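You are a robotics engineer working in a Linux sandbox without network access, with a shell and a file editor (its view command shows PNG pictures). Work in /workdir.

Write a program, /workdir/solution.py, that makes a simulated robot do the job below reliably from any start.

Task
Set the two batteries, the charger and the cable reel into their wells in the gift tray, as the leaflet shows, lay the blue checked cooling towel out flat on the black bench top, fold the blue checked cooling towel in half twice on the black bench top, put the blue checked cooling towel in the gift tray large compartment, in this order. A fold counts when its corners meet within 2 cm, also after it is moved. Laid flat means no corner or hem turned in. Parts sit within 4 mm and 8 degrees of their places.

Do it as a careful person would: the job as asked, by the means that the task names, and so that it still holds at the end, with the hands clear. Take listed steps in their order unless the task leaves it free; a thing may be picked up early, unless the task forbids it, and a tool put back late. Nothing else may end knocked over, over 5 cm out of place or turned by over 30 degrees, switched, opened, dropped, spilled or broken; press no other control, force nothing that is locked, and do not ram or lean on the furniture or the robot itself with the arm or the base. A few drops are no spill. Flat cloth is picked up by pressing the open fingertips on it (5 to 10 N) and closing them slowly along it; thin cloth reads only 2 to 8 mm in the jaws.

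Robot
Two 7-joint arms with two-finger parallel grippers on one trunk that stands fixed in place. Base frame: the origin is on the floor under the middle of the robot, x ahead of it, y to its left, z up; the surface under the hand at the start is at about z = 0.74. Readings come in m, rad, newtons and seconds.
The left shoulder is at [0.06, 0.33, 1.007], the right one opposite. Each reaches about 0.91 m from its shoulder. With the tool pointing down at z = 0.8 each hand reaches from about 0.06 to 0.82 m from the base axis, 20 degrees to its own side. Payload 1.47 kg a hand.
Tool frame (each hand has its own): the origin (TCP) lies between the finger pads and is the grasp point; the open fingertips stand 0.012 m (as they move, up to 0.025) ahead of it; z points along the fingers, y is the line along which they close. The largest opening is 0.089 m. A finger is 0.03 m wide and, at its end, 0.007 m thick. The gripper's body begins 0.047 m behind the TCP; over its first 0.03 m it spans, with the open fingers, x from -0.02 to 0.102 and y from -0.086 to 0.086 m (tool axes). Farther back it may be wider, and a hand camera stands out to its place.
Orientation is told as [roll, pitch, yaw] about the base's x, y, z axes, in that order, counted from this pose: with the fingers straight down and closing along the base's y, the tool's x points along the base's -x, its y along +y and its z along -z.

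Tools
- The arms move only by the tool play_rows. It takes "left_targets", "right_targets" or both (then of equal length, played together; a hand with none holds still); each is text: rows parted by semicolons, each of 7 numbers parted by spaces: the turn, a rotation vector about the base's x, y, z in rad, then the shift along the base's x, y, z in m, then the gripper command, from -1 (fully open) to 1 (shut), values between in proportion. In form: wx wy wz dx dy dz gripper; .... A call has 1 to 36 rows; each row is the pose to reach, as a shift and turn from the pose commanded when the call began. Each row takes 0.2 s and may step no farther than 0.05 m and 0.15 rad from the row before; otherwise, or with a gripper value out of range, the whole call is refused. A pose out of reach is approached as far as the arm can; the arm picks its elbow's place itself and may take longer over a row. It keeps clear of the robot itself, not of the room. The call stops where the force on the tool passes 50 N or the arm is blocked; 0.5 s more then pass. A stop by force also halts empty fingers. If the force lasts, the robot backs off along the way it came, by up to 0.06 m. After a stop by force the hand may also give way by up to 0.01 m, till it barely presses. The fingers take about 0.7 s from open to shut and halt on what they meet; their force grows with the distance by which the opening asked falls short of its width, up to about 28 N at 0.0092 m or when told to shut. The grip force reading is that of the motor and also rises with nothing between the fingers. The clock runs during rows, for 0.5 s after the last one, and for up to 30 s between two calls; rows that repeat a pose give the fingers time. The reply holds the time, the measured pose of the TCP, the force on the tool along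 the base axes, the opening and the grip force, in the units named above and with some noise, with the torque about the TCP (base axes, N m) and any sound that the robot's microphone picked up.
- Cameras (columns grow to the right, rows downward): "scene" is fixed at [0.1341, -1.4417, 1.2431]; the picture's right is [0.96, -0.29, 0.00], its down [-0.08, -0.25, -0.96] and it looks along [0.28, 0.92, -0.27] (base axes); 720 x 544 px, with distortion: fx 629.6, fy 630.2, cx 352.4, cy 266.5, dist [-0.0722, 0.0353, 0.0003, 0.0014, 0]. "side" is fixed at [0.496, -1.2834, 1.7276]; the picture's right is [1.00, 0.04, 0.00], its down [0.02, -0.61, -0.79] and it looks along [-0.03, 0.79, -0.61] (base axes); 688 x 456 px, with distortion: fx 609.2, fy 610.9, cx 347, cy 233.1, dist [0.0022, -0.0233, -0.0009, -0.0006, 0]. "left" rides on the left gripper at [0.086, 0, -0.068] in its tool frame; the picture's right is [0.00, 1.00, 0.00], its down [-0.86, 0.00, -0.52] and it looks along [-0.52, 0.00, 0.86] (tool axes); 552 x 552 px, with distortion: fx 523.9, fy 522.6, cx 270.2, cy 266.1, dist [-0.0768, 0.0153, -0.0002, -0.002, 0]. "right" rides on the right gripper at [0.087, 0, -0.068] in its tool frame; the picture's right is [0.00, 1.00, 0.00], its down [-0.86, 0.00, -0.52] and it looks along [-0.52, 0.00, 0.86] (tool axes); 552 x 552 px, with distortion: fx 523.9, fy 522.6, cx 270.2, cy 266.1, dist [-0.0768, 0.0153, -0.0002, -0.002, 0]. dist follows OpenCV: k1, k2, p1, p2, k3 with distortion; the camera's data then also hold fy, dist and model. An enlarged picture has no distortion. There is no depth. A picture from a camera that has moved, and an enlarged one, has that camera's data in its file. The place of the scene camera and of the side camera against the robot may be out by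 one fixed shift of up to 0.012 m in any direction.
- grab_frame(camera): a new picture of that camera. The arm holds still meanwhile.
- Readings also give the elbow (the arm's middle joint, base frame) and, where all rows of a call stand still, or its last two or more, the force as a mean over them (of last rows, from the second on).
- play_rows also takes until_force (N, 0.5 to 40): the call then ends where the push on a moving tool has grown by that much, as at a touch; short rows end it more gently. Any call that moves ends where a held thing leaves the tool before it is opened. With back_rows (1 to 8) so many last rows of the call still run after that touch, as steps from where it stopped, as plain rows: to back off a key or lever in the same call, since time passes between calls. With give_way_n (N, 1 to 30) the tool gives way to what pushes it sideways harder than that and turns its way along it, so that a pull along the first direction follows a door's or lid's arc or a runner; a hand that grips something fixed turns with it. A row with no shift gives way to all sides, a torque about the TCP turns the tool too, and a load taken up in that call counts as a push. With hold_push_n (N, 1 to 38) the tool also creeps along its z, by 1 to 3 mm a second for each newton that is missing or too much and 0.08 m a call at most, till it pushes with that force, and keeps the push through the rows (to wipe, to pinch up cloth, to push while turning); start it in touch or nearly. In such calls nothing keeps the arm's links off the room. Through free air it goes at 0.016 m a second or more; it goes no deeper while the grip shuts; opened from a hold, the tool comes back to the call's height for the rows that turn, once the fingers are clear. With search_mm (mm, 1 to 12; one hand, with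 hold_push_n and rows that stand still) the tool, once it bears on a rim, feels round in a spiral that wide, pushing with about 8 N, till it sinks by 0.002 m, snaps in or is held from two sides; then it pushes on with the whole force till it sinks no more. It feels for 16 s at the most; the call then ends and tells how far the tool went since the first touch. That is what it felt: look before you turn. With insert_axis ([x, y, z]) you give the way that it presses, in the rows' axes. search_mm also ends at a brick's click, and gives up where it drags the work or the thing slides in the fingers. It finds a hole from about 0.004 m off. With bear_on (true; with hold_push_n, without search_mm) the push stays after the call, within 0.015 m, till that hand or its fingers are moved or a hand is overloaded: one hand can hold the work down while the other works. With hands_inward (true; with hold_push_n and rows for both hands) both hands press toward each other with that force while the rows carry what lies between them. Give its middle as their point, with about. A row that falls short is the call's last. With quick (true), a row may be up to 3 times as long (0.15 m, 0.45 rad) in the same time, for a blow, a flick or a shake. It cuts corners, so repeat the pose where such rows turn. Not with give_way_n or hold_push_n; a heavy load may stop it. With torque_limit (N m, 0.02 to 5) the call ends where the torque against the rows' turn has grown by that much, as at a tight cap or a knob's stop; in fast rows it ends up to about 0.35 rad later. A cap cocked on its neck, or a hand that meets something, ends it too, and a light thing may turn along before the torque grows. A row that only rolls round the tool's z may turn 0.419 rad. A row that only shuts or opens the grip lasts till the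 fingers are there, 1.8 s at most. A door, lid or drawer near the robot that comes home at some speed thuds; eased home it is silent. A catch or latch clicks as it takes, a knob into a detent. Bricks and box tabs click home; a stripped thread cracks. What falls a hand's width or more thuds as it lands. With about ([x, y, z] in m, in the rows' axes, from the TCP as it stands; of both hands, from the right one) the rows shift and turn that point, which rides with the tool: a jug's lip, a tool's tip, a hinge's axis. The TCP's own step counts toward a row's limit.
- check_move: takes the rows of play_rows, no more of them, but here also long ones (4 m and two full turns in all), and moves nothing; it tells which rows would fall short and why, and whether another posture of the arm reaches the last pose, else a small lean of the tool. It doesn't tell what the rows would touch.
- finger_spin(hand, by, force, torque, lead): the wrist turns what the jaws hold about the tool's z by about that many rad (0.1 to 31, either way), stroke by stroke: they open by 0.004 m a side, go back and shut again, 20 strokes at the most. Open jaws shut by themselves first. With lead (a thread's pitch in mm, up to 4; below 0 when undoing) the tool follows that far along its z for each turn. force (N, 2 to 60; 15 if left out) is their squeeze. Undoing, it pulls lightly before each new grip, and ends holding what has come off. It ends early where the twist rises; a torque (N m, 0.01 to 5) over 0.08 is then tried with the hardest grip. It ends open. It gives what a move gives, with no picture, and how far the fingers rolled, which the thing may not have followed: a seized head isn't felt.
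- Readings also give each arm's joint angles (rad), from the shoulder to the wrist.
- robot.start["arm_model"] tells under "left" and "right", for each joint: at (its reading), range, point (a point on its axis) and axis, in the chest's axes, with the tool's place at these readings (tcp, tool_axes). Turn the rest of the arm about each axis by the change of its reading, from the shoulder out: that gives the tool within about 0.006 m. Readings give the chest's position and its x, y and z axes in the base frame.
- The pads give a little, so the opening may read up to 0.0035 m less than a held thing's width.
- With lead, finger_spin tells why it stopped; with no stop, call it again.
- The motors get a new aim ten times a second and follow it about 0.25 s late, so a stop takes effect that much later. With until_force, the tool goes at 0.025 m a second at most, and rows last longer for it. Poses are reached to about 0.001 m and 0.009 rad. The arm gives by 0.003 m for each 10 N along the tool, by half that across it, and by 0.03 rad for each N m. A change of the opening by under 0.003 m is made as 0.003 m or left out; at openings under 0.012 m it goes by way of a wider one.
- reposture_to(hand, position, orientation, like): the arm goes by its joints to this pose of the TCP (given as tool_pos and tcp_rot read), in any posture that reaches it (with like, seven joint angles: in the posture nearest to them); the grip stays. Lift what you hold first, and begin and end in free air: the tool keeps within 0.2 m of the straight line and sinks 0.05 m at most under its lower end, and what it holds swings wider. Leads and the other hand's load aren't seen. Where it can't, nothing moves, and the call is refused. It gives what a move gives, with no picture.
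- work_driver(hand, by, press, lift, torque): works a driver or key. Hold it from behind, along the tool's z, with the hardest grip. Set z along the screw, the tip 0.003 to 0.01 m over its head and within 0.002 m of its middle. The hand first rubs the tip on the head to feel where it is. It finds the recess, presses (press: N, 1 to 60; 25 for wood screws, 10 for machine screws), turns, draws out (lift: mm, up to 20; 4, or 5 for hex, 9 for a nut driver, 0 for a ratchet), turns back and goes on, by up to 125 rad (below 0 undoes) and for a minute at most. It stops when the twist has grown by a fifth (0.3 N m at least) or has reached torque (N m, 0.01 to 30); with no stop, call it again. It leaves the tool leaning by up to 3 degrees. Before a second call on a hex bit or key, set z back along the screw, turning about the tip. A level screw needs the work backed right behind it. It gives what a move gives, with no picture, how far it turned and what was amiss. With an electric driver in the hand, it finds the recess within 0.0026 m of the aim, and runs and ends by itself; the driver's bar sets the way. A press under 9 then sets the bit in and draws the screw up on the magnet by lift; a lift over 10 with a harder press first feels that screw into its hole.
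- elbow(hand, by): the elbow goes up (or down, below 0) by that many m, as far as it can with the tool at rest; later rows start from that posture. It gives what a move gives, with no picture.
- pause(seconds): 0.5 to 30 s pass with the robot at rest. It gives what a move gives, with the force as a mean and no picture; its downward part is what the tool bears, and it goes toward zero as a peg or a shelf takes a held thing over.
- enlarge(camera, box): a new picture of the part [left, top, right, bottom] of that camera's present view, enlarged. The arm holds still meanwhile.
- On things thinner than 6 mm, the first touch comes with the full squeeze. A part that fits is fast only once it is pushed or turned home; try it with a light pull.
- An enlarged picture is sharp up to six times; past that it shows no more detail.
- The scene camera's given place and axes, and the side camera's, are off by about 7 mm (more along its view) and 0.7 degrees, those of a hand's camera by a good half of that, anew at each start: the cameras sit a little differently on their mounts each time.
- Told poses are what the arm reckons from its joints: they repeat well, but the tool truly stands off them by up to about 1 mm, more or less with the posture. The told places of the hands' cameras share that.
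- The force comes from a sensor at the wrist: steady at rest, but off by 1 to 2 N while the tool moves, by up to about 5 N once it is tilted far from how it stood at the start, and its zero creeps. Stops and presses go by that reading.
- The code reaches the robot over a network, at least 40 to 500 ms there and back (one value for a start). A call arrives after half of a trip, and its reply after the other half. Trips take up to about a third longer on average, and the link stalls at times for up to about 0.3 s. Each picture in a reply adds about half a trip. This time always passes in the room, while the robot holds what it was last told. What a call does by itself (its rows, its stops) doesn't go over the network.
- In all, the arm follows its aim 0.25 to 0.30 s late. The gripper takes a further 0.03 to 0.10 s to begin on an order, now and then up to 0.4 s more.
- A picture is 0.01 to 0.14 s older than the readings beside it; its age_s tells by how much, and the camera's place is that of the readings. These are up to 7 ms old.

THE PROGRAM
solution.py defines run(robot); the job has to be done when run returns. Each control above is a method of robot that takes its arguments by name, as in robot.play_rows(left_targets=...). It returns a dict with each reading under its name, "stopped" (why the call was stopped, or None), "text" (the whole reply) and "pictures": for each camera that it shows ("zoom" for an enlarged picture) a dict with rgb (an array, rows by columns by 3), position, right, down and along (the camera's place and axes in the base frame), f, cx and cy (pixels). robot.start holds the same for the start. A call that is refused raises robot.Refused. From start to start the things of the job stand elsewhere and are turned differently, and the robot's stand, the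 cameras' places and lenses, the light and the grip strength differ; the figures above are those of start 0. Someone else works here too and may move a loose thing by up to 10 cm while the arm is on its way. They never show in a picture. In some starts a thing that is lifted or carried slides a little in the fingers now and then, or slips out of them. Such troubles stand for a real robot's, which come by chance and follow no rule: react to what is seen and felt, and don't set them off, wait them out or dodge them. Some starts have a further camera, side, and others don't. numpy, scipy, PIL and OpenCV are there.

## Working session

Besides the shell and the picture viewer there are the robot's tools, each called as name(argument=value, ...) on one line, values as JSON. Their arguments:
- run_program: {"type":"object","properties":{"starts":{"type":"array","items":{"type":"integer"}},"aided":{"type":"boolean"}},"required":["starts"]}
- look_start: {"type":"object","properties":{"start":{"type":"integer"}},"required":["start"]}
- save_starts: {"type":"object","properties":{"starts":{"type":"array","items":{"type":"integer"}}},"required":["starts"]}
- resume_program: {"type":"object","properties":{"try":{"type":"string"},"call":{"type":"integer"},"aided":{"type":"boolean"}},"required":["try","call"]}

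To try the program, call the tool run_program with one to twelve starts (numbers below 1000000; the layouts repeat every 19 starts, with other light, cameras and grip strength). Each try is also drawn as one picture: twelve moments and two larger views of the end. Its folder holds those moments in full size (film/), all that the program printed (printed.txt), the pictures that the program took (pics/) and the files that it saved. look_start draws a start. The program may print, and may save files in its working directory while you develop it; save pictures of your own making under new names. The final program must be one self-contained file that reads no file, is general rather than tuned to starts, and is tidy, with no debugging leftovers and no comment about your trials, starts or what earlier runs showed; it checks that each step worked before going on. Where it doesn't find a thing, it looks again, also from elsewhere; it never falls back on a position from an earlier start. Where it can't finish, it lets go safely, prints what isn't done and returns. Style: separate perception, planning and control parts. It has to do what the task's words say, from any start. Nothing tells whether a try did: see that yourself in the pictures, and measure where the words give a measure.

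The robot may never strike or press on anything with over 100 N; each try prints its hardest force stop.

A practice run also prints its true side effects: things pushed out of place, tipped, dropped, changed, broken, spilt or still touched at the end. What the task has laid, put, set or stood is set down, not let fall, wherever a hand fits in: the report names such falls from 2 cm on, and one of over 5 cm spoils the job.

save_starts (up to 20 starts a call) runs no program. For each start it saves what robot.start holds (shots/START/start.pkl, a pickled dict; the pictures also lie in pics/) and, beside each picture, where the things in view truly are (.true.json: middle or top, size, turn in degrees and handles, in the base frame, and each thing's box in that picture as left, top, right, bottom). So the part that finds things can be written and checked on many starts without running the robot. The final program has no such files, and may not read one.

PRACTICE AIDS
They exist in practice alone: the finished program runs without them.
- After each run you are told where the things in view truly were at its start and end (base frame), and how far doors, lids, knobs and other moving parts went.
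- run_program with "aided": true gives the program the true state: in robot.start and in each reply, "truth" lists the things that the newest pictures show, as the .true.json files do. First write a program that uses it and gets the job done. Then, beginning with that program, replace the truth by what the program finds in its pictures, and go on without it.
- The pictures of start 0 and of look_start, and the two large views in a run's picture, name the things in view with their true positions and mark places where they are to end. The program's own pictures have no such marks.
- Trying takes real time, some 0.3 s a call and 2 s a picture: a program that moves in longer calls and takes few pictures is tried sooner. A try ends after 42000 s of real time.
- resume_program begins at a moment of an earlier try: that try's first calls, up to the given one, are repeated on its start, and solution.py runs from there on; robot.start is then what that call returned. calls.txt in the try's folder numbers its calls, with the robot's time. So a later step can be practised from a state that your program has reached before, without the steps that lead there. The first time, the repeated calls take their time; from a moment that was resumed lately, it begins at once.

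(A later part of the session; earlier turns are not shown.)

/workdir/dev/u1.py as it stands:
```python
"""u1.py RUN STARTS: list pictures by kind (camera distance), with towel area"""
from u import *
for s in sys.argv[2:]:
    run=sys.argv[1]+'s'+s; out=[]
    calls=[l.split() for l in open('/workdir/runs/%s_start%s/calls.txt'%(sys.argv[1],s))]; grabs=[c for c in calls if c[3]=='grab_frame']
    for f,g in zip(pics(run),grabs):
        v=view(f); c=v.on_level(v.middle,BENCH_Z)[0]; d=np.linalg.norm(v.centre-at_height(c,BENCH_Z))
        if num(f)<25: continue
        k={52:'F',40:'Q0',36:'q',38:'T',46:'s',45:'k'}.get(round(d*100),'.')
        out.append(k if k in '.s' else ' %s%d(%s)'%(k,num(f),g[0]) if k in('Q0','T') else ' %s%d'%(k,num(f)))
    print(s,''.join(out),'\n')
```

run_program(starts=[115,116,117,118,119,120,121,122,123,124,125,126])

```text
start 115: the program ran to its end; ended at 2688 s after 1373 calls; force stops 0; side effects: none; picture: runs/099_start115/film.png
truly, at the start (base frame, m): gift battery middle [0.539, -0.101, 0.749], turned 150.0 degrees; gift battery middle [0.404, -0.262, 0.749], turned -50.0 degrees; charger middle [0.418, -0.407, 0.751], turned -82.0 degrees; cable reel middle [0.51, 0.066, 0.749], turned -112.0 degrees; blue checked cooling towel middle [0.574, 0.339, 0.76], its own corners [[0.513, 0.396, 0.742], [0.474, 0.321, 0.741], [0.713, 0.323, 0.746], [0.672, 0.421, 0.741]], 24% lying open; black bench top top [0.72, -0.02, 0.74], turned 90.0 degrees; gift tray large compartment top [0.61, -0.291, 0.744], turned -90.0 degrees; gift tray middle [0.61, -0.34, 0.755], turned -90.0 degrees
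truly, at the end (base frame, m): gift battery middle [0.517, -0.44, 0.754], turned 0.0 degrees; gift battery middle [0.559, -0.439, 0.754], turned 1.0 degrees; charger middle [0.618, -0.438, 0.755], turned -90.0 degrees; cable reel middle [0.691, -0.439, 0.753], turned -112.0 degrees; blue checked cooling towel middle [0.609, -0.29, 0.748], its own corners [[0.517, -0.238, 0.749], [0.518, -0.222, 0.758], [0.52, -0.225, 0.773], [0.52, -0.242, 0.755]], 26% lying open; black bench top top [0.72, -0.02, 0.74], turned 90.0 degrees; gift tray large compartment top [0.61, -0.29, 0.744], turned -90.0 degrees
The towel is not neat in the tray: folding it anew.
The towel is not neat on the bench: folding it anew.
Not done: the towel flat, folded twice and into the tray (the towel's corners do not meet in the tray)

start 116: the program ran to its end; ended at 3132 s after 1483 calls; force stops 0; side effects: none; picture: runs/099_start116/film.png
truly, at the start (base frame, m): gift battery middle [0.488, 0.038, 0.749], turned -98.0 degrees; gift battery middle [0.417, -0.225, 0.749], turned 79.0 degrees; charger middle [0.423, -0.382, 0.751], turned -110.0 degrees; cable reel middle [0.576, -0.104, 0.749], turned 63.0 degrees; blue checked cooling towel middle [0.65, 0.381, 0.758], its own corners [[0.583, 0.434, 0.741], [0.541, 0.366, 0.741], [0.757, 0.375, 0.742], [0.744, 0.485, 0.741]], 29% lying open; black bench top top [0.72, -0.02, 0.74], turned 90.0 degrees; gift tray large compartment top [0.61, -0.291, 0.744], turned -90.0 degrees; gift tray middle [0.61, -0.34, 0.755], turned -90.0 degrees; leaflet middle [0.905, -0.311, 0.873], turned -85.0 degrees
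truly, at the end (base frame, m): gift battery middle [0.559, -0.441, 0.754], turned 0.0 degrees; gift battery middle [0.517, -0.44, 0.754], turned 0.0 degrees; charger middle [0.62, -0.439, 0.755], turned -90.0 degrees; cable reel middle [0.69, -0.44, 0.753], turned 62.0 degrees; blue checked cooling towel middle [0.61, -0.294, 0.749], its own corners [[0.512, -0.224, 0.747], [0.513, -0.229, 0.748], [0.515, -0.228, 0.749], [0.532, -0.235, 0.769]], 26% lying open; black bench top top [0.72, -0.02, 0.74], turned 90.0 degrees; gift tray large compartment top [0.61, -0.291, 0.744], turned -90.0 degrees
The towel is not neat on the bench: folding it anew.
The towel is not neat on the bench: folding it anew.

start 117: the program ran to its end; ended at 3407 s after 1504 calls; force stops 0; side effects: none; picture: runs/099_start117/film.png
truly, at the start (base frame, m): gift battery middle [0.286, -0.175, 0.749], turned 32.0 degrees; gift battery middle [0.322, -0.037, 0.749], turned 176.0 degrees; charger middle [0.314, -0.354, 0.751], turned 91.0 degrees; cable reel middle [0.31, 0.077, 0.749], turned -21.0 degrees; blue checked cooling towel middle [0.591, 0.446, 0.757], its own corners [[0.529, 0.506, 0.741], [0.492, 0.44, 0.741], [0.719, 0.453, 0.742], [0.753, 0.472, 0.741]], 29% lying open; black bench top top [0.62, 0.13, 0.74], turned 90.0 degrees; gift tray large compartment top [0.51, -0.141, 0.744], turned -90.0 degrees; gift tray middle [0.51, -0.19, 0.755], turned -90.0 degrees; leaflet middle [0.849, -0.127, 0.873], turned -93.0 degrees
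truly, at the end (base frame, m): gift battery middle [0.458, -0.29, 0.754], turned 0.0 degrees; gift battery middle [0.417, -0.291, 0.754], turned 0.0 degrees; charger middle [0.519, -0.29, 0.755], turned -90.0 degrees; cable reel middle [0.591, -0.289, 0.753], turned -55.0 degrees; blue checked cooling towel middle [0.458, 0.305, 0.75], its own corners [[0.381, 0.08, 0.741], [0.551, 0.24, 0.745], [0.483, 0.534, 0.768], [0.432, 0.328, 0.747]], 45% lying open; black bench top top [0.62, 0.13, 0.74], turned 90.0 degrees; gift tray large compartment top [0.511, -0.141, 0.744], turned -90.0 degrees
The towel is not neat in the tray: folding it anew.
Not done: the towel flat, folded twice and into the tray (the towel does not lie flat)

start 118: the program ran to its end; ended at 794 s after 410 calls; force stops 0; side effects: none; picture: runs/099_start118/film.png
truly, at the start (base frame, m): gift battery middle [0.376, 0.132, 0.749], turned 64.0 degrees; gift battery middle [0.321, -0.077, 0.749], turned 61.0 degrees; charger middle [0.428, -0.449, 0.751], turned 168.0 degrees; cable reel middle [0.43, -0.004, 0.749], turned -61.0 degrees; blue checked cooling towel middle [0.573, 0.427, 0.756], its own corners [[0.507, 0.471, 0.741], [0.468, 0.398, 0.741], [0.692, 0.441, 0.741], [0.69, 0.535, 0.741]], 31% lying open; black bench top top [0.62, 0.08, 0.74], turned 90.0 degrees; gift tray large compartment top [0.51, -0.191, 0.744], turned -90.0 degrees; gift tray middle [0.51, -0.24, 0.755], turned -90.0 degrees
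truly, at the end (base frame, m): gift battery middle [0.458, -0.342, 0.754], turned 0.0 degrees; gift battery middle [0.416, -0.341, 0.753], turned 0.0 degrees; charger middle [0.517, -0.342, 0.755], turned -90.0 degrees; cable reel middle [0.588, -0.341, 0.753], turned -59.0 degrees; blue checked cooling towel middle [0.503, -0.189, 0.747], its own corners [[0.409, -0.122, 0.75], [0.41, -0.117, 0.75], [0.41, -0.117, 0.755], [0.408, -0.12, 0.754]], 26% lying open; black bench top top [0.62, 0.08, 0.74], turned 90.0 degrees; gift tray large compartment top [0.509, -0.191, 0.744], turned -90.0 degrees

start 119: the program ran to its end; ended at 1088 s after 590 calls; force stops 0; side effects: none; picture: runs/099_start119/film.png
truly, at the start (base frame, m): gift battery middle [0.317, -0.113, 0.749], turned 12.0 degrees; gift battery middle [0.326, -0.209, 0.749], turned 50.0 degrees; charger middle [0.404, -0.402, 0.751], turned 16.0 degrees; cable reel middle [0.35, 0.033, 0.749], turned 7.0 degrees; blue checked cooling towel middle [0.567, 0.47, 0.758], its own corners [[0.529, 0.548, 0.741], [0.461, 0.5, 0.741], [0.695, 0.42, 0.749], [0.695, 0.502, 0.741]], 27% lying open; black bench top top [0.62, 0.13, 0.74], turned 90.0 degrees; gift tray large compartment top [0.51, -0.141, 0.744], turned -90.0 degrees; gift tray middle [0.51, -0.19, 0.755], turned -90.0 degrees; leaflet middle [0.824, -0.18, 0.873], turned -80.0 degrees
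truly, at the end (base frame, m): gift battery middle [0.416, -0.29, 0.754], turned 0.0 degrees; gift battery middle [0.459, -0.289, 0.754], turned 0.0 degrees; charger middle [0.519, -0.289, 0.755], turned -90.0 degrees; cable reel middle [0.59, -0.291, 0.753], turned -18.0 degrees; blue checked cooling towel middle [0.509, -0.159, 0.749], its own corners [[0.405, -0.095, 0.745], [0.407, -0.103, 0.747], [0.413, -0.1, 0.753], [0.413, -0.101, 0.755]], 26% lying open; black bench top top [0.62, 0.13, 0.74], turned 90.0 degrees; gift tray large compartment top [0.51, -0.141, 0.744], turned -90.0 degrees

start 120: the program ran to its end; ended at 754 s after 334 calls; force stops 0; side effects: none; picture: runs/099_start120/film.png
truly, at the start (base frame, m): gift battery middle [0.492, 0.223, 0.749], turned -96.0 degrees; gift battery middle [0.323, -0.044, 0.749], turned -94.0 degrees; charger middle [0.322, -0.263, 0.751], turned 9.0 degrees; cable reel middle [0.473, 0.093, 0.749], turned -98.0 degrees; blue checked cooling towel middle [0.56, 0.485, 0.757], its own corners [[0.533, 0.569, 0.741], [0.462, 0.522, 0.741], [0.642, 0.404, 0.749], [0.724, 0.524, 0.741]], 32% lying open; black bench top top [0.62, 0.13, 0.74], turned 90.0 degrees; gift tray large compartment top [0.51, -0.141, 0.744], turned -90.0 degrees; gift tray middle [0.51, -0.19, 0.755], turned -90.0 degrees
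truly, at the end (base frame, m): gift battery middle [0.457, -0.289, 0.754], turned 0.0 degrees; gift battery middle [0.416, -0.289, 0.753], turned -1.0 degrees; charger middle [0.518, -0.289, 0.755], turned -90.0 degrees; cable reel middle [0.588, -0.291, 0.753], turned -100.0 degrees; blue checked cooling towel middle [0.506, -0.133, 0.747], its own corners [[0.415, -0.066, 0.747], [0.413, -0.061, 0.745], [0.415, -0.061, 0.754], [0.41, -0.065, 0.753]], 26% lying open; black bench top top [0.62, 0.13, 0.74], turned 90.0 degrees; gift tray large compartment top [0.51, -0.141, 0.744], turned -90.0 degrees

start 121: the program ran to its end; ended at 713 s after 349 calls; force stops 0; side effects: none; picture: runs/099_start121/film.png
truly, at the start (base frame, m): gift battery middle [0.409, 0.118, 0.749], turned -82.0 degrees; gift battery middle [0.265, -0.27, 0.749], turned -175.0 degrees; charger middle [0.384, -0.498, 0.751], turned 147.0 degrees; cable reel middle [0.284, -0.079, 0.749], turned -93.0 degrees; blue checked cooling towel middle [0.419, 0.325, 0.758], its own corners [[0.397, 0.416, 0.741], [0.326, 0.383, 0.741], [0.5, 0.247, 0.741], [0.558, 0.369, 0.741]], 27% lying open; black bench top top [0.57, 0.03, 0.74], turned 90.0 degrees; gift tray large compartment top [0.46, -0.241, 0.744], turned -90.0 degrees; gift tray middle [0.46, -0.29, 0.755], turned -90.0 degrees; leaflet middle [0.78, -0.241, 0.873], turned -100.0 degrees
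truly, at the end (base frame, m): gift battery middle [0.367, -0.391, 0.754], turned 0.0 degrees; gift battery middle [0.409, -0.39, 0.753], turned 0.0 degrees; charger middle [0.469, -0.39, 0.755], turned -90.0 degrees; cable reel middle [0.541, -0.391, 0.753], turned -133.0 degrees; blue checked cooling towel middle [0.467, -0.245, 0.747], its own corners [[0.377, -0.174, 0.747], [0.373, -0.169, 0.745], [0.378, -0.171, 0.753], [0.376, -0.173, 0.753]], 26% lying open; black bench top top [0.57, 0.03, 0.74], turned 90.0 degrees; gift tray large compartment top [0.46, -0.241, 0.744], turned -90.0 degrees; gift tray middle [0.46, -0.29, 0.755], turned -90.0 degrees

start 122: the program ran to its end; ended at 3415 s after 1884 calls; force stops 0; side effects: none; picture: runs/099_start122/film.png
truly, at the start (base frame, m): gift battery middle [0.387, -0.179, 0.749], turned 14.0 degrees; gift battery middle [0.445, 0.004, 0.749], turned -126.0 degrees; charger middle [0.369, -0.394, 0.751], turned 27.0 degrees; cable reel middle [0.524, -0.04, 0.749], turned -97.0 degrees; blue checked cooling towel middle [0.635, 0.386, 0.756], its own corners [[0.574, 0.431, 0.741], [0.522, 0.37, 0.741], [0.751, 0.408, 0.742], [0.757, 0.475, 0.741]], 30% lying open; black bench top top [0.67, -0.02, 0.74], turned 90.0 degrees; gift tray large compartment top [0.56, -0.291, 0.744], turned -90.0 degrees; gift tray middle [0.56, -0.34, 0.755], turned -90.0 degrees; leaflet middle [0.832, -0.302, 0.873], turned -99.0 degrees
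truly, at the end (base frame, m): gift battery middle [0.508, -0.441, 0.753], turned 0.0 degrees; gift battery middle [0.466, -0.439, 0.753], turned 0.0 degrees; charger middle [0.568, -0.44, 0.755], turned -90.0 degrees; cable reel middle [0.64, -0.439, 0.753], turned -78.0 degrees; blue checked cooling towel middle [0.551, 0.093, 0.746], its own corners [[0.415, 0.119, 0.741], [0.593, 0.303, 0.756], [0.392, 0.059, 0.751], [0.599, -0.097, 0.759]], 56% lying open; black bench top top [0.67, -0.02, 0.74], turned 90.0 degrees; gift tray large compartment top [0.56, -0.291, 0.744], turned -90.0 degrees
The towel is not neat on the bench: folding it anew.
The towel is not neat in the tray: folding it anew.
The towel is not neat on the bench: folding it anew.
Not done: the towel flat, folded twice and into the tray (the towel does not lie flat)

start 123: the program ran to its end; ended at 910 s after 447 calls; force stops 0; side effects: none; picture: runs/099_start123/film.png
truly, at the start (base frame, m): gift battery middle [0.348, 0.13, 0.749], turned 67.0 degrees; gift battery middle [0.258, -0.061, 0.749], turned 134.0 degrees; charger middle [0.29, -0.245, 0.751], turned -84.0 degrees; cable reel middle [0.391, 0.022, 0.749], turned -31.0 degrees; blue checked cooling towel middle [0.494, 0.434, 0.76], its own corners [[0.416, 0.488, 0.742], [0.397, 0.412, 0.741], [0.63, 0.461, 0.741], [0.601, 0.529, 0.741]], 27% lying open; black bench top top [0.57, 0.13, 0.74], turned 90.0 degrees; gift tray large compartment top [0.46, -0.141, 0.744], turned -90.0 degrees; gift tray middle [0.46, -0.19, 0.755], turned -90.0 degrees; leaflet middle [0.746, -0.04, 0.873], turned -86.0 degrees
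truly, at the end (base frame, m): gift battery middle [0.408, -0.289, 0.754], turned 0.0 degrees; gift battery middle [0.365, -0.289, 0.753], turned 0.0 degrees; charger middle [0.469, -0.289, 0.755], turned -90.0 degrees; cable reel middle [0.54, -0.291, 0.753], turned -33.0 degrees; blue checked cooling towel middle [0.474, -0.156, 0.749], its own corners [[0.38, -0.083, 0.745], [0.378, -0.087, 0.746], [0.377, -0.092, 0.749], [0.383, -0.093, 0.759]], 26% lying open; black bench top top [0.57, 0.13, 0.74], turned 90.0 degrees; gift tray large compartment top [0.46, -0.141, 0.744], turned -90.0 degrees

start 124: the program ran to its end; ended at 1952 s after 1026 calls; force stops 0; side effects: none; picture: runs/099_start124/film.png
truly, at the start (base frame, m): gift battery middle [0.28, -0.245, 0.749], turned -168.0 degrees; gift battery middle [0.399, -0.455, 0.749], turned 145.0 degrees; charger middle [0.341, -0.277, 0.751], turned 60.0 degrees; cable reel middle [0.408, 0.089, 0.749], turned 85.0 degrees; blue checked cooling towel middle [0.589, 0.377, 0.757], its own corners [[0.544, 0.443, 0.741], [0.48, 0.394, 0.741], [0.72, 0.384, 0.741], [0.745, 0.411, 0.741]], 29% lying open; black bench top top [0.62, 0.08, 0.74], turned 90.0 degrees; gift tray large compartment top [0.51, -0.191, 0.744], turned -90.0 degrees; gift tray middle [0.51, -0.24, 0.755], turned -90.0 degrees
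truly, at the end (base frame, m): gift battery middle [0.415, -0.338, 0.754], turned 0.0 degrees; gift battery middle [0.459, -0.337, 0.754], turned 0.0 degrees; charger middle [0.519, -0.338, 0.755], turned -90.0 degrees; cable reel middle [0.591, -0.339, 0.753], turned 85.0 degrees; blue checked cooling towel middle [0.518, -0.198, 0.748], its own corners [[0.425, -0.13, 0.753], [0.43, -0.133, 0.754], [0.42, -0.129, 0.747], [0.421, -0.131, 0.748]], 25% lying open; black bench top top [0.62, 0.08, 0.74], turned 90.0 degrees; gift tray large compartment top [0.51, -0.19, 0.744], turned -90.0 degrees

start 125: the program ran to its end; ended at 644 s after 357 calls; force stops 0; side effects: none; picture: runs/099_start125/film.png
truly, at the start (base frame, m): gift battery middle [0.49, -0.01, 0.749], turned -141.0 degrees; gift battery middle [0.355, -0.306, 0.749], turned -179.0 degrees; charger middle [0.358, -0.419, 0.751], turned -47.0 degrees; cable reel middle [0.409, 0.049, 0.749], turned -171.0 degrees; blue checked cooling towel middle [0.617, 0.351, 0.758], its own corners [[0.564, 0.42, 0.741], [0.512, 0.369, 0.741], [0.723, 0.357, 0.741], [0.75, 0.43, 0.741]], 32% lying open; black bench top top [0.67, 0.03, 0.74], turned 90.0 degrees; gift tray large compartment top [0.56, -0.241, 0.744], turned -90.0 degrees; gift tray middle [0.56, -0.29, 0.755], turned -90.0 degrees
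truly, at the end (base frame, m): gift battery middle [0.465, -0.391, 0.754], turned 0.0 degrees; gift battery middle [0.507, -0.391, 0.754], turned 0.0 degrees; charger middle [0.567, -0.391, 0.755], turned -90.0 degrees; cable reel middle [0.639, -0.391, 0.753], turned -179.0 degrees; blue checked cooling towel middle [0.57, -0.243, 0.747], its own corners [[0.482, -0.165, 0.749], [0.48, -0.163, 0.748], [0.485, -0.164, 0.756], [0.484, -0.166, 0.754]], 26% lying open; black bench top top [0.67, 0.03, 0.74], turned 90.0 degrees; gift tray large compartment top [0.56, -0.241, 0.744], turned -90.0 degrees

start 126: the program ran to its end; ended at 1453 s after 739 calls; force stops 0; side effects: none; picture: runs/099_start126/film.png
truly, at the start (base frame, m): gift battery middle [0.34, -0.268, 0.749], turned 11.0 degrees; gift battery middle [0.418, -0.079, 0.749], turned -89.0 degrees; charger middle [0.367, -0.394, 0.751], turned -54.0 degrees; cable reel middle [0.384, 0.064, 0.749], turned 15.0 degrees; blue checked cooling towel middle [0.627, 0.289, 0.757], its own corners [[0.604, 0.367, 0.741], [0.526, 0.345, 0.741], [0.735, 0.192, 0.741], [0.791, 0.271, 0.741]], 30% lying open; black bench top top [0.67, 0.03, 0.74], turned 90.0 degrees; gift tray large compartment top [0.56, -0.241, 0.744], turned -90.0 degrees; gift tray middle [0.56, -0.29, 0.755], turned -90.0 degrees; leaflet middle [0.831, -0.194, 0.873], turned -83.0 degrees
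truly, at the end (base frame, m): gift battery middle [0.507, -0.39, 0.753], turned 0.0 degrees; gift battery middle [0.465, -0.389, 0.753], turned 0.0 degrees; charger middle [0.567, -0.39, 0.755], turned -90.0 degrees; cable reel middle [0.638, -0.391, 0.753], turned 0.0 degrees; blue checked cooling towel middle [0.578, -0.242, 0.75], its own corners [[0.497, -0.153, 0.749], [0.5, -0.156, 0.761], [0.499, -0.158, 0.745], [0.5, -0.165, 0.748]], 26% lying open; black bench top top [0.67, 0.03, 0.74], turned 90.0 degrees; gift tray large compartment top [0.56, -0.241, 0.744], turned -90.0 degrees
The towel is not neat in the tray: folding it anew.
```

```bash
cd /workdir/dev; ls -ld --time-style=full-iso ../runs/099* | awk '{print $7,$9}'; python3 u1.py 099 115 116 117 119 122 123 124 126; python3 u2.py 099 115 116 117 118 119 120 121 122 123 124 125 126
```

```text
06:08:59.651238672 ../runs/099_start115
06:17:52.999261167 ../runs/099_start116
06:37:42.563311341 ../runs/099_start117
04:14:04.734947856 ../runs/099_start118
04:38:48.303010430 ../runs/099_start119
04:13:01.086945171 ../runs/099_start120
04:13:19.018945927 ../runs/099_start121
06:49:05.871340162 ../runs/099_start122
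04:18:43.626959619 ../runs/099_start123
05:30:02.291140086 ../runs/099_start124
04:11:55.614942410 ../runs/099_start125
04:55:28.295052608 ../runs/099_start126
115 ............. k63............... k170 F175 F181. F229 F234.s. F291.s. F333.s.s. F412.. F455.. F493.. F544.. F583 F605.. F642 F664.. F703 F725.. F759 F773. Q0792(730) q818 q827. k842. T862(798) T874(809) q876 k879 F900.s.s F961.s.s. F1033 F1055.. F1087 F1102. Q01121(1051) q1146 q1156 q1165 q1174 q1183 F1192 k1195 F1215.s. F1265 F1268.. F1310.. F1343 F1357. Q01376(1302) q1401. k1416. T1437(1362) T1444(1369) q1446 

116 ............ k62............. k155 F162 F165.s.s. F239. F262 F265.s.s F328. F354 F357.s. F413. F439 F442.s.s. F520 F550.. F588 F591 F605 F620 F634 F649 F662 k665 F685.s.s F740.s.s F792.s.s. F869 F882.. F923 F937. Q0957(891) q982 q992 q1001 F1004 k1007 F1030.s.s F1085.s.s. F1163. F1184 F1187. F1209 F1212.s.s. F1288 F1309.. F1346.. F1386 F1408.. F1441 F1455. Q01475(1400) q1500 q1509. k1523. T1544(1468) T1555(1479) q1557 

117 .............. k68............. k166 F171 F175.s.s. F257 F280.. F320 F342 F356.. F391 F406. Q0426(374) q453 q463. k477. T515(459) T522(466) q524 k527 F549 F552.s.s F609.s.s. F680 F693.. F732.. F778.. F817.. F854.. F890.. F927.. F966.. F1003.. F1039.. F1077.. F1113.. F1149.. F1185.. F1220.. F1256.. F1293.. F1328.. F1365.. F1400.s. F1447.s.s F1507.s.s F1560. 

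119 ............ k61............ k149 F156 F160.s.s F223.. F299.s.s F362.s.s. F436 F450.. F487 F501.. F535 F550. Q0570(516) q597 q606. k621. T642(586) q645 

122 ........... k60............. k145..... k201 F206 F211.s.s F274.s.s. F352 F375.. F410 F425. Q0453(405) q479 q489 q498 F511 k514 F534.s. F583 F586.s.s. F665.. F706 F719.. F752 F766. Q0786(726) q812 q821. k835. T873(811) q875 k878 F900.s.s F958.s.s. F1028.. F1063 F1085 F1098.. F1131 F1146 F1149 k1152 F1171.s.s F1225.. F1262.. F1309.. F1345.. F1381.. F1418.. F1454.. F1490.. F1526.. F1563.. F1598.. F1634.. F1669.. F1705.. F1745. F1769 F1772. F1797 F1800. F1824 F1827. F1851 F1854.s.s F1907.s.s 

123 .............. k65............ k154 F159 F163.s.s. F242 F265.. F309 F323.. F362 F365 F380 F394. Q0414(365) q441. k456. T496(443) q498 

124 ........... k60................ k173 F179 F182.s.s F244.. F287. F313 F316.s.s F375.s.s F431.s.s F485.s.s F542.s.s F596.s.s F650. F673.s.s. F749.s.s F805.s.s. F879.. F919 F940 F953.. F987 F1002. Q01021(954) q1047. k1062. T1090(1022) q1092 

126 ............ k63............ k152 F158 F163.s. F221.. F263 F286.. F321 F336. Q0356(310) q383 q392. k407. T428(377) T435(384) q437 k440 F462. F487 F491.s.s F545.s.s. F618 F632.. F666 F681. Q0700(639) q726 q735 q744 q754 q763. k777. T799(735) q801 

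115 Q792 [3 9] [4 4] | tow 16 calls 36s dts 1.5 | tray [ 7 15] g16
115 Q1121 [-18   8] [25 -3] [ 0 23] [-1 22] [ 0 20]
115 Q1376 [2 3] | tow 17 calls 42s dts 1.5 1.5 | tray [6 4] g7
116 Q957 [ 3 10] [1 1] [-20 -26]
116 Q1475 | tow 16 calls 38s dts 1.7 | tray [ 6 11] g13
117 Q426 [3 4] [2 2] | tow 32 calls 69s dts 1.8 2.2 1.2 2.1 1.4 2.5 1.6 1.7 2.0 2.2 1.3 6.1 1.9 2.4 1.8 1.6 1.7 | tray [16  4] g17
118 Q376 [1 6] [2 3] | tow 16 calls 37s dts 1.5 | tray [0 2] g2
119 Q570 [2 7] [3 2] | tow 17 calls 36s dts 1.5 1.4 | tray [7 6] g10
120 Q297 [1 9] [1 5] | tow 16 calls 36s dts 1.8 | tray [1 4] g4
121 Q319 [ 2 11] [1 5] | tow 17 calls 35s dts 1.6 2.1 | tray [2 4] g5
122 Q453 [-1  3] [1 5] [2 6]
122 Q786 [1 6] [2 2] | tow 33 calls 63s dts 1.4 1.8 0.8 1.6 1.0 2.1 1.2 1.2 1.4 1.8 0.8 5.6 1.6 2.0 1.4 1.2 1.5 1.4 | tray [14  6] g15
123 Q414 [4 3] | tow 34 calls 70s dts 1.6 1.6 2.0 1.1 5.8 1.3 2.2 1.4 1.2 1.6 2.0 1.0 5.9 1.7 2.3 1.6 1.5 1.8 1.6 | tray [8 3] g8
124 Q1021 [2 2] | tow 24 calls 46s dts 1.5 1.9 0.9 1.7 1.1 2.1 1.3 1.0 1.5 | tray [5 5] g7
125 Q327 [1 9] [1 3] | tow 16 calls 30s dts 1.3 | tray [3 5] g5
126 Q356 [ 3 10] [3 8] | tow 15 calls 39s dts  | tray [ 0 19] g19
126 Q700 [ 1 10] [0 1] [0 1] [3 1] [2 0] | tow 17 calls 38s dts 1.5 1.5 | tray [2 0] g2
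```

```bash
cd /workdir/dev; python3 u.py 5 384 .25 099s117:680,693,732,778,817,854,890,927,966,1003,1039,1077,1113,1149,1185,1220,1256,1293,1365,1400; sed -n '/def lay_out/,/def lay_triangle/p' e_cloth.py
```

```text
    def lay_out(self):
        """Lays the towel down from the corners in both hands. False, with both held, if they are no neighbours."""
        area, cloth = self.area, self.cloth
        span, yaws = self.draw_taut((area.near + 0.07, area.middle), {"left": math.pi / 4, "right": -math.pi / 4})
        if span > 0.39:
            return False
        line = laying_line(np.array([area.near - 0.045, area.middle]), np.array([area.far - 0.02, area.middle]), 0.275)
        cloth.carry(as_paths([side_by_side(xy, height, span, yaws) for xy, height in line]))
        cloth.release(*HANDS)
        cloth.last_seen = area.centre
        return True

    def turn_over(self, corners):
        """Takes the near corners and lays the towel out anew, face down, with these at the far side."""
        self.cloth.take(CORNER_GRIPS, corners, {hand: leading_yaw(hand, corner) for hand, corner in corners.items()})
        if not self.lay_out():
            raise Slipped

    def lay_triangle(self):
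```

View /workdir/v/a.jpg

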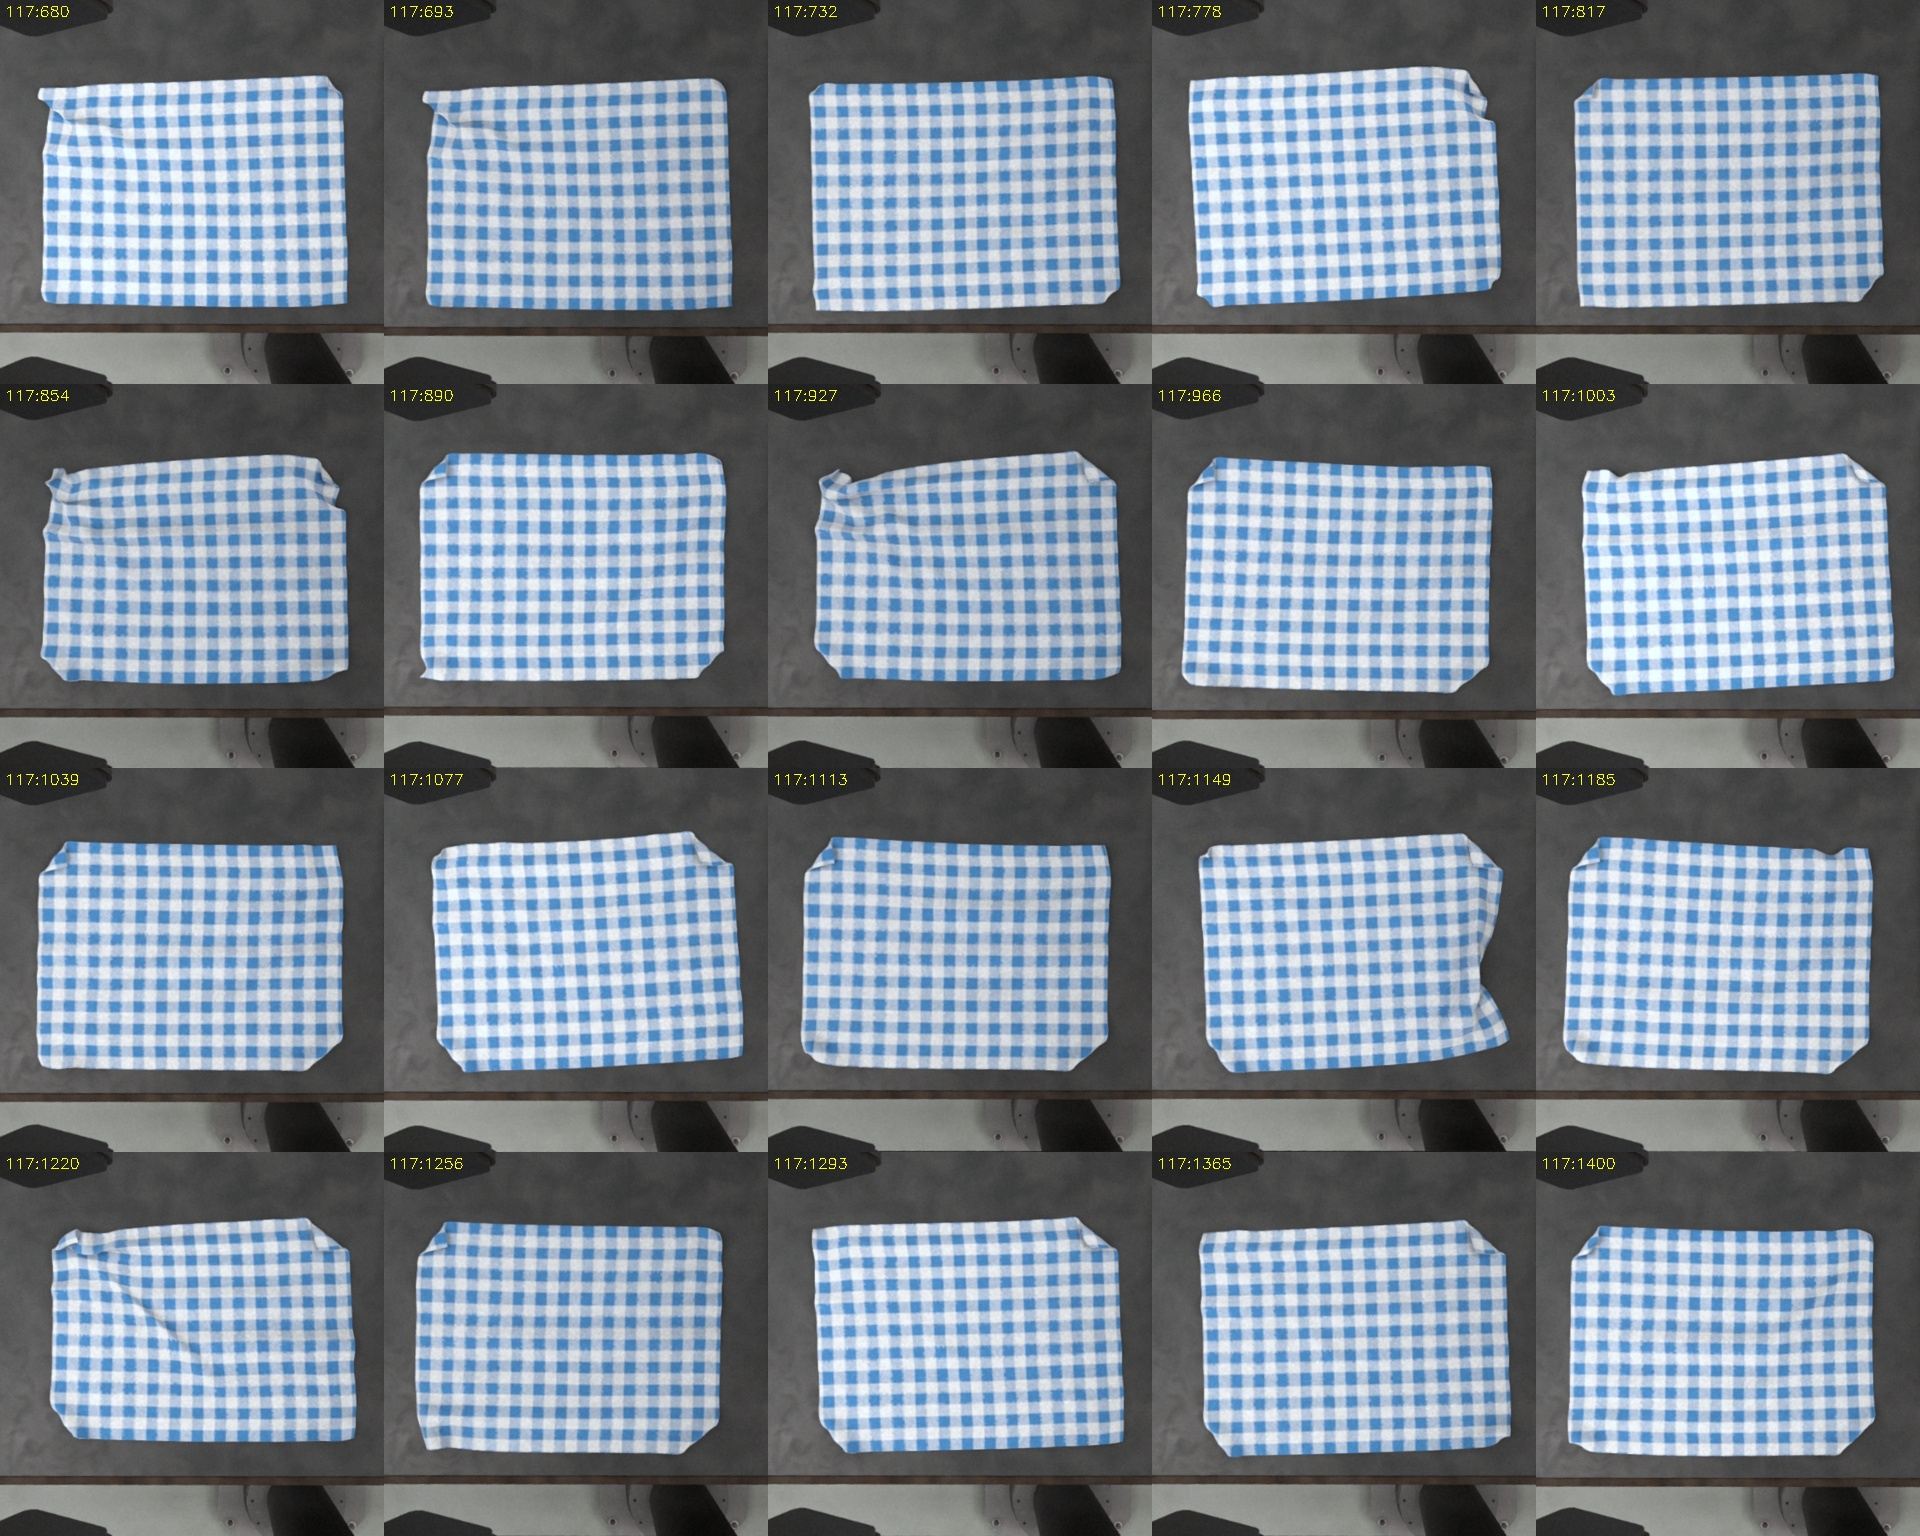

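```bash
cd /workdir/dev; python3 u.py 5 384 .25 099s122:1028,1063,1085,1098,1131,1146,1149,1171,1225,1262,1309,1345,1381,1418,1454,1490,1598,1705,1745,1769
```

```text
(no output)
```

View /workdir/v/a.jpg

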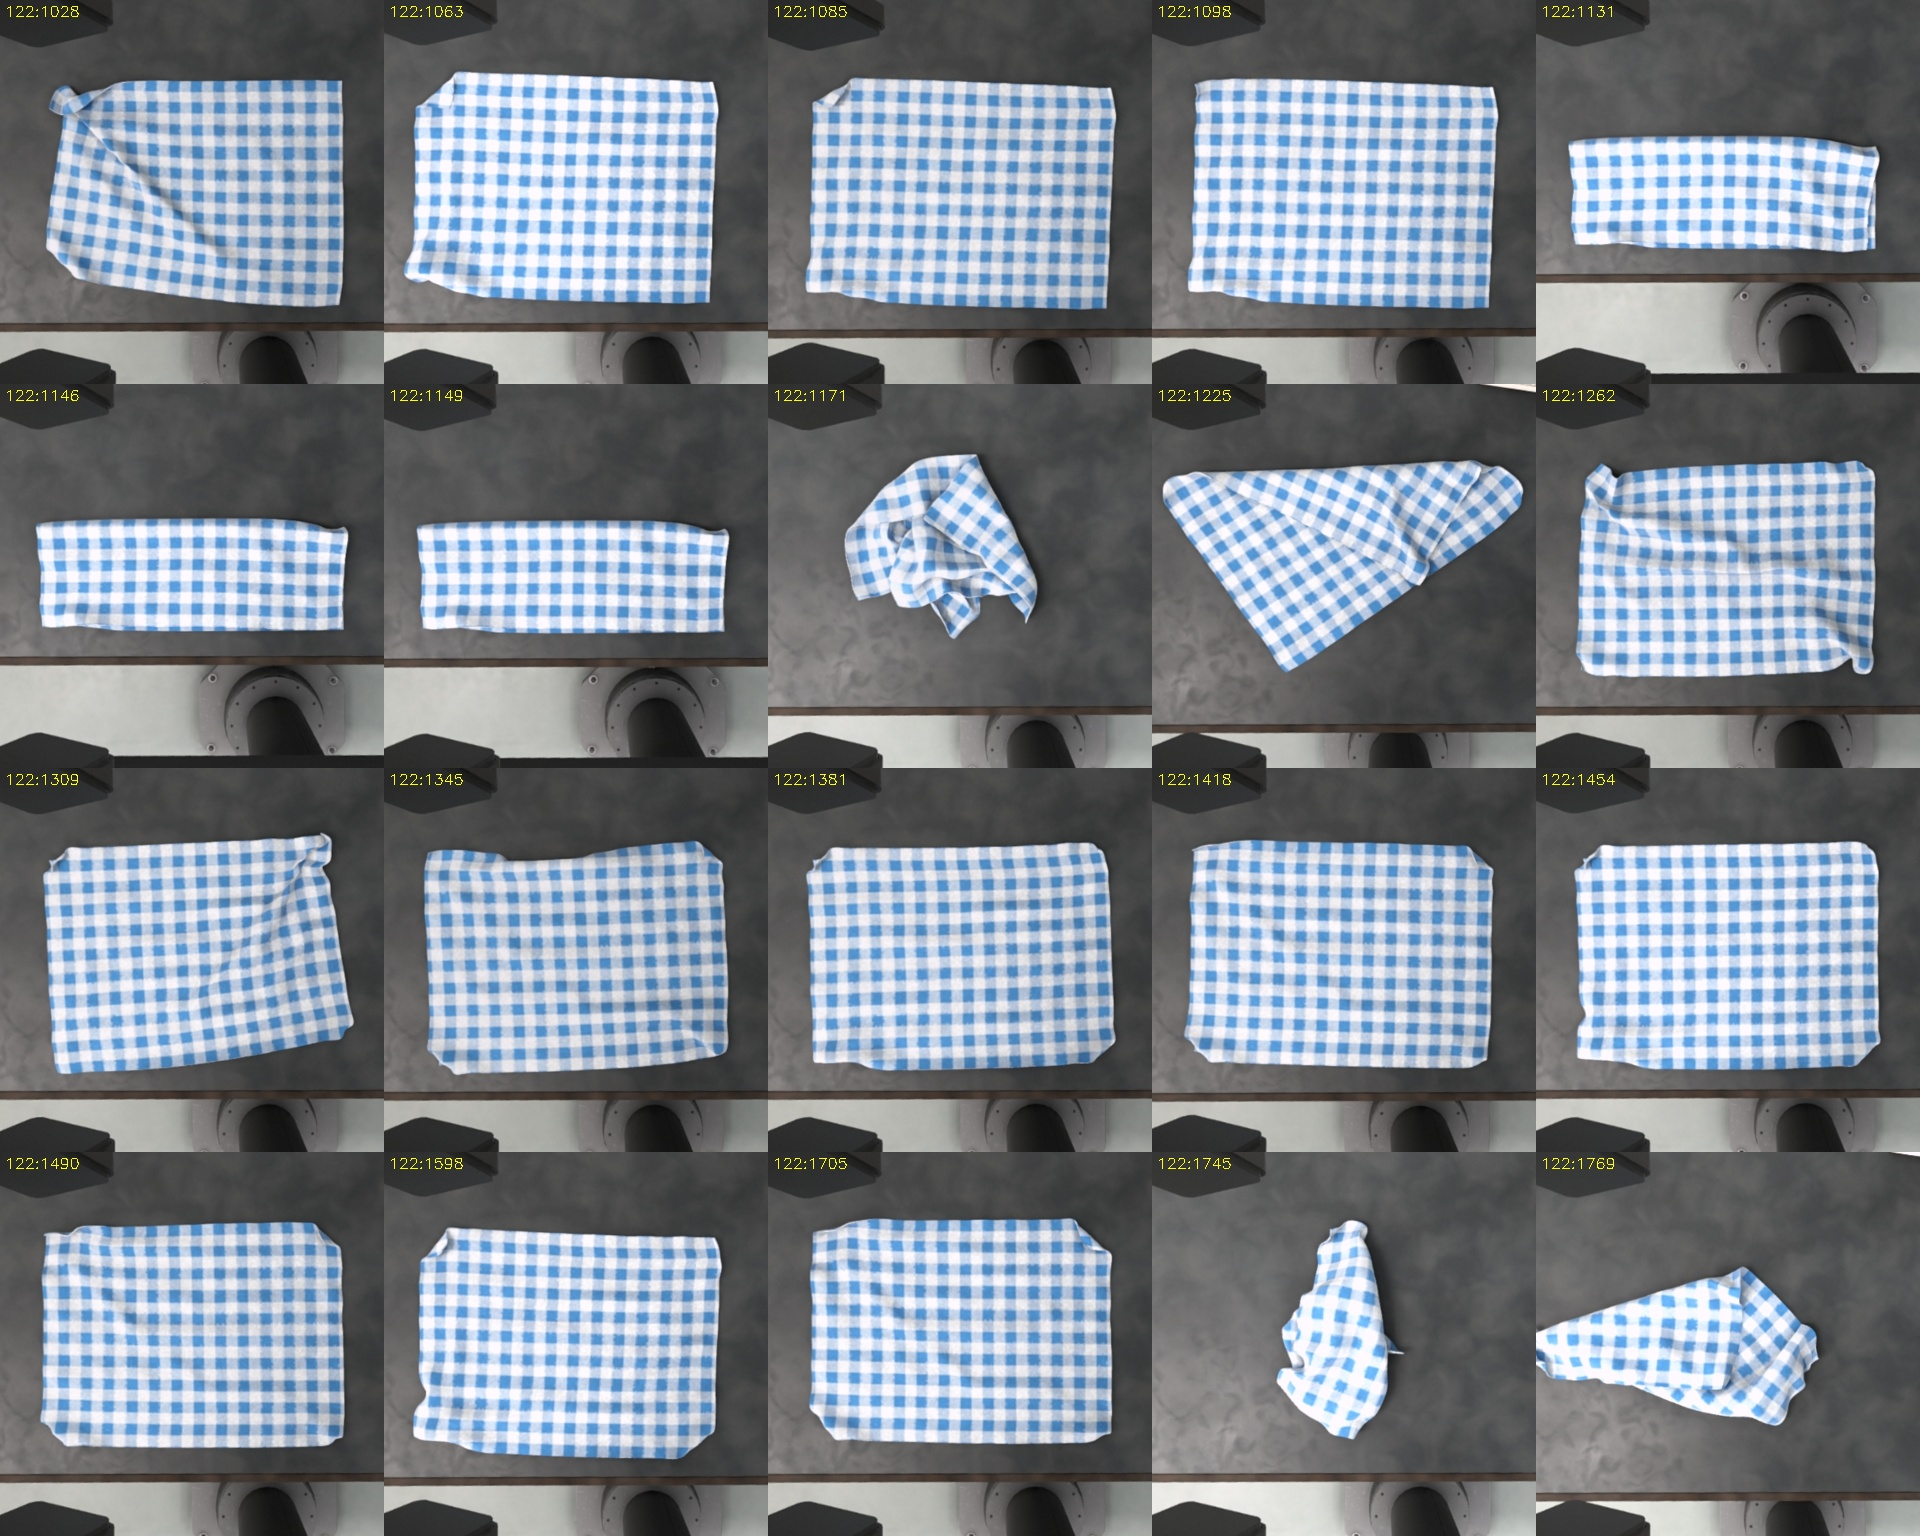

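```bash
cd /workdir/dev; python3 u.py 5 384 .17 099s115:827,862,874,876 099s115:1444 099s126:392,428,435,437,801 098s104:391,432,439,441 099s116:1557 098s113:461,504,516,518 099s117:524
```

```text
(no output)
```

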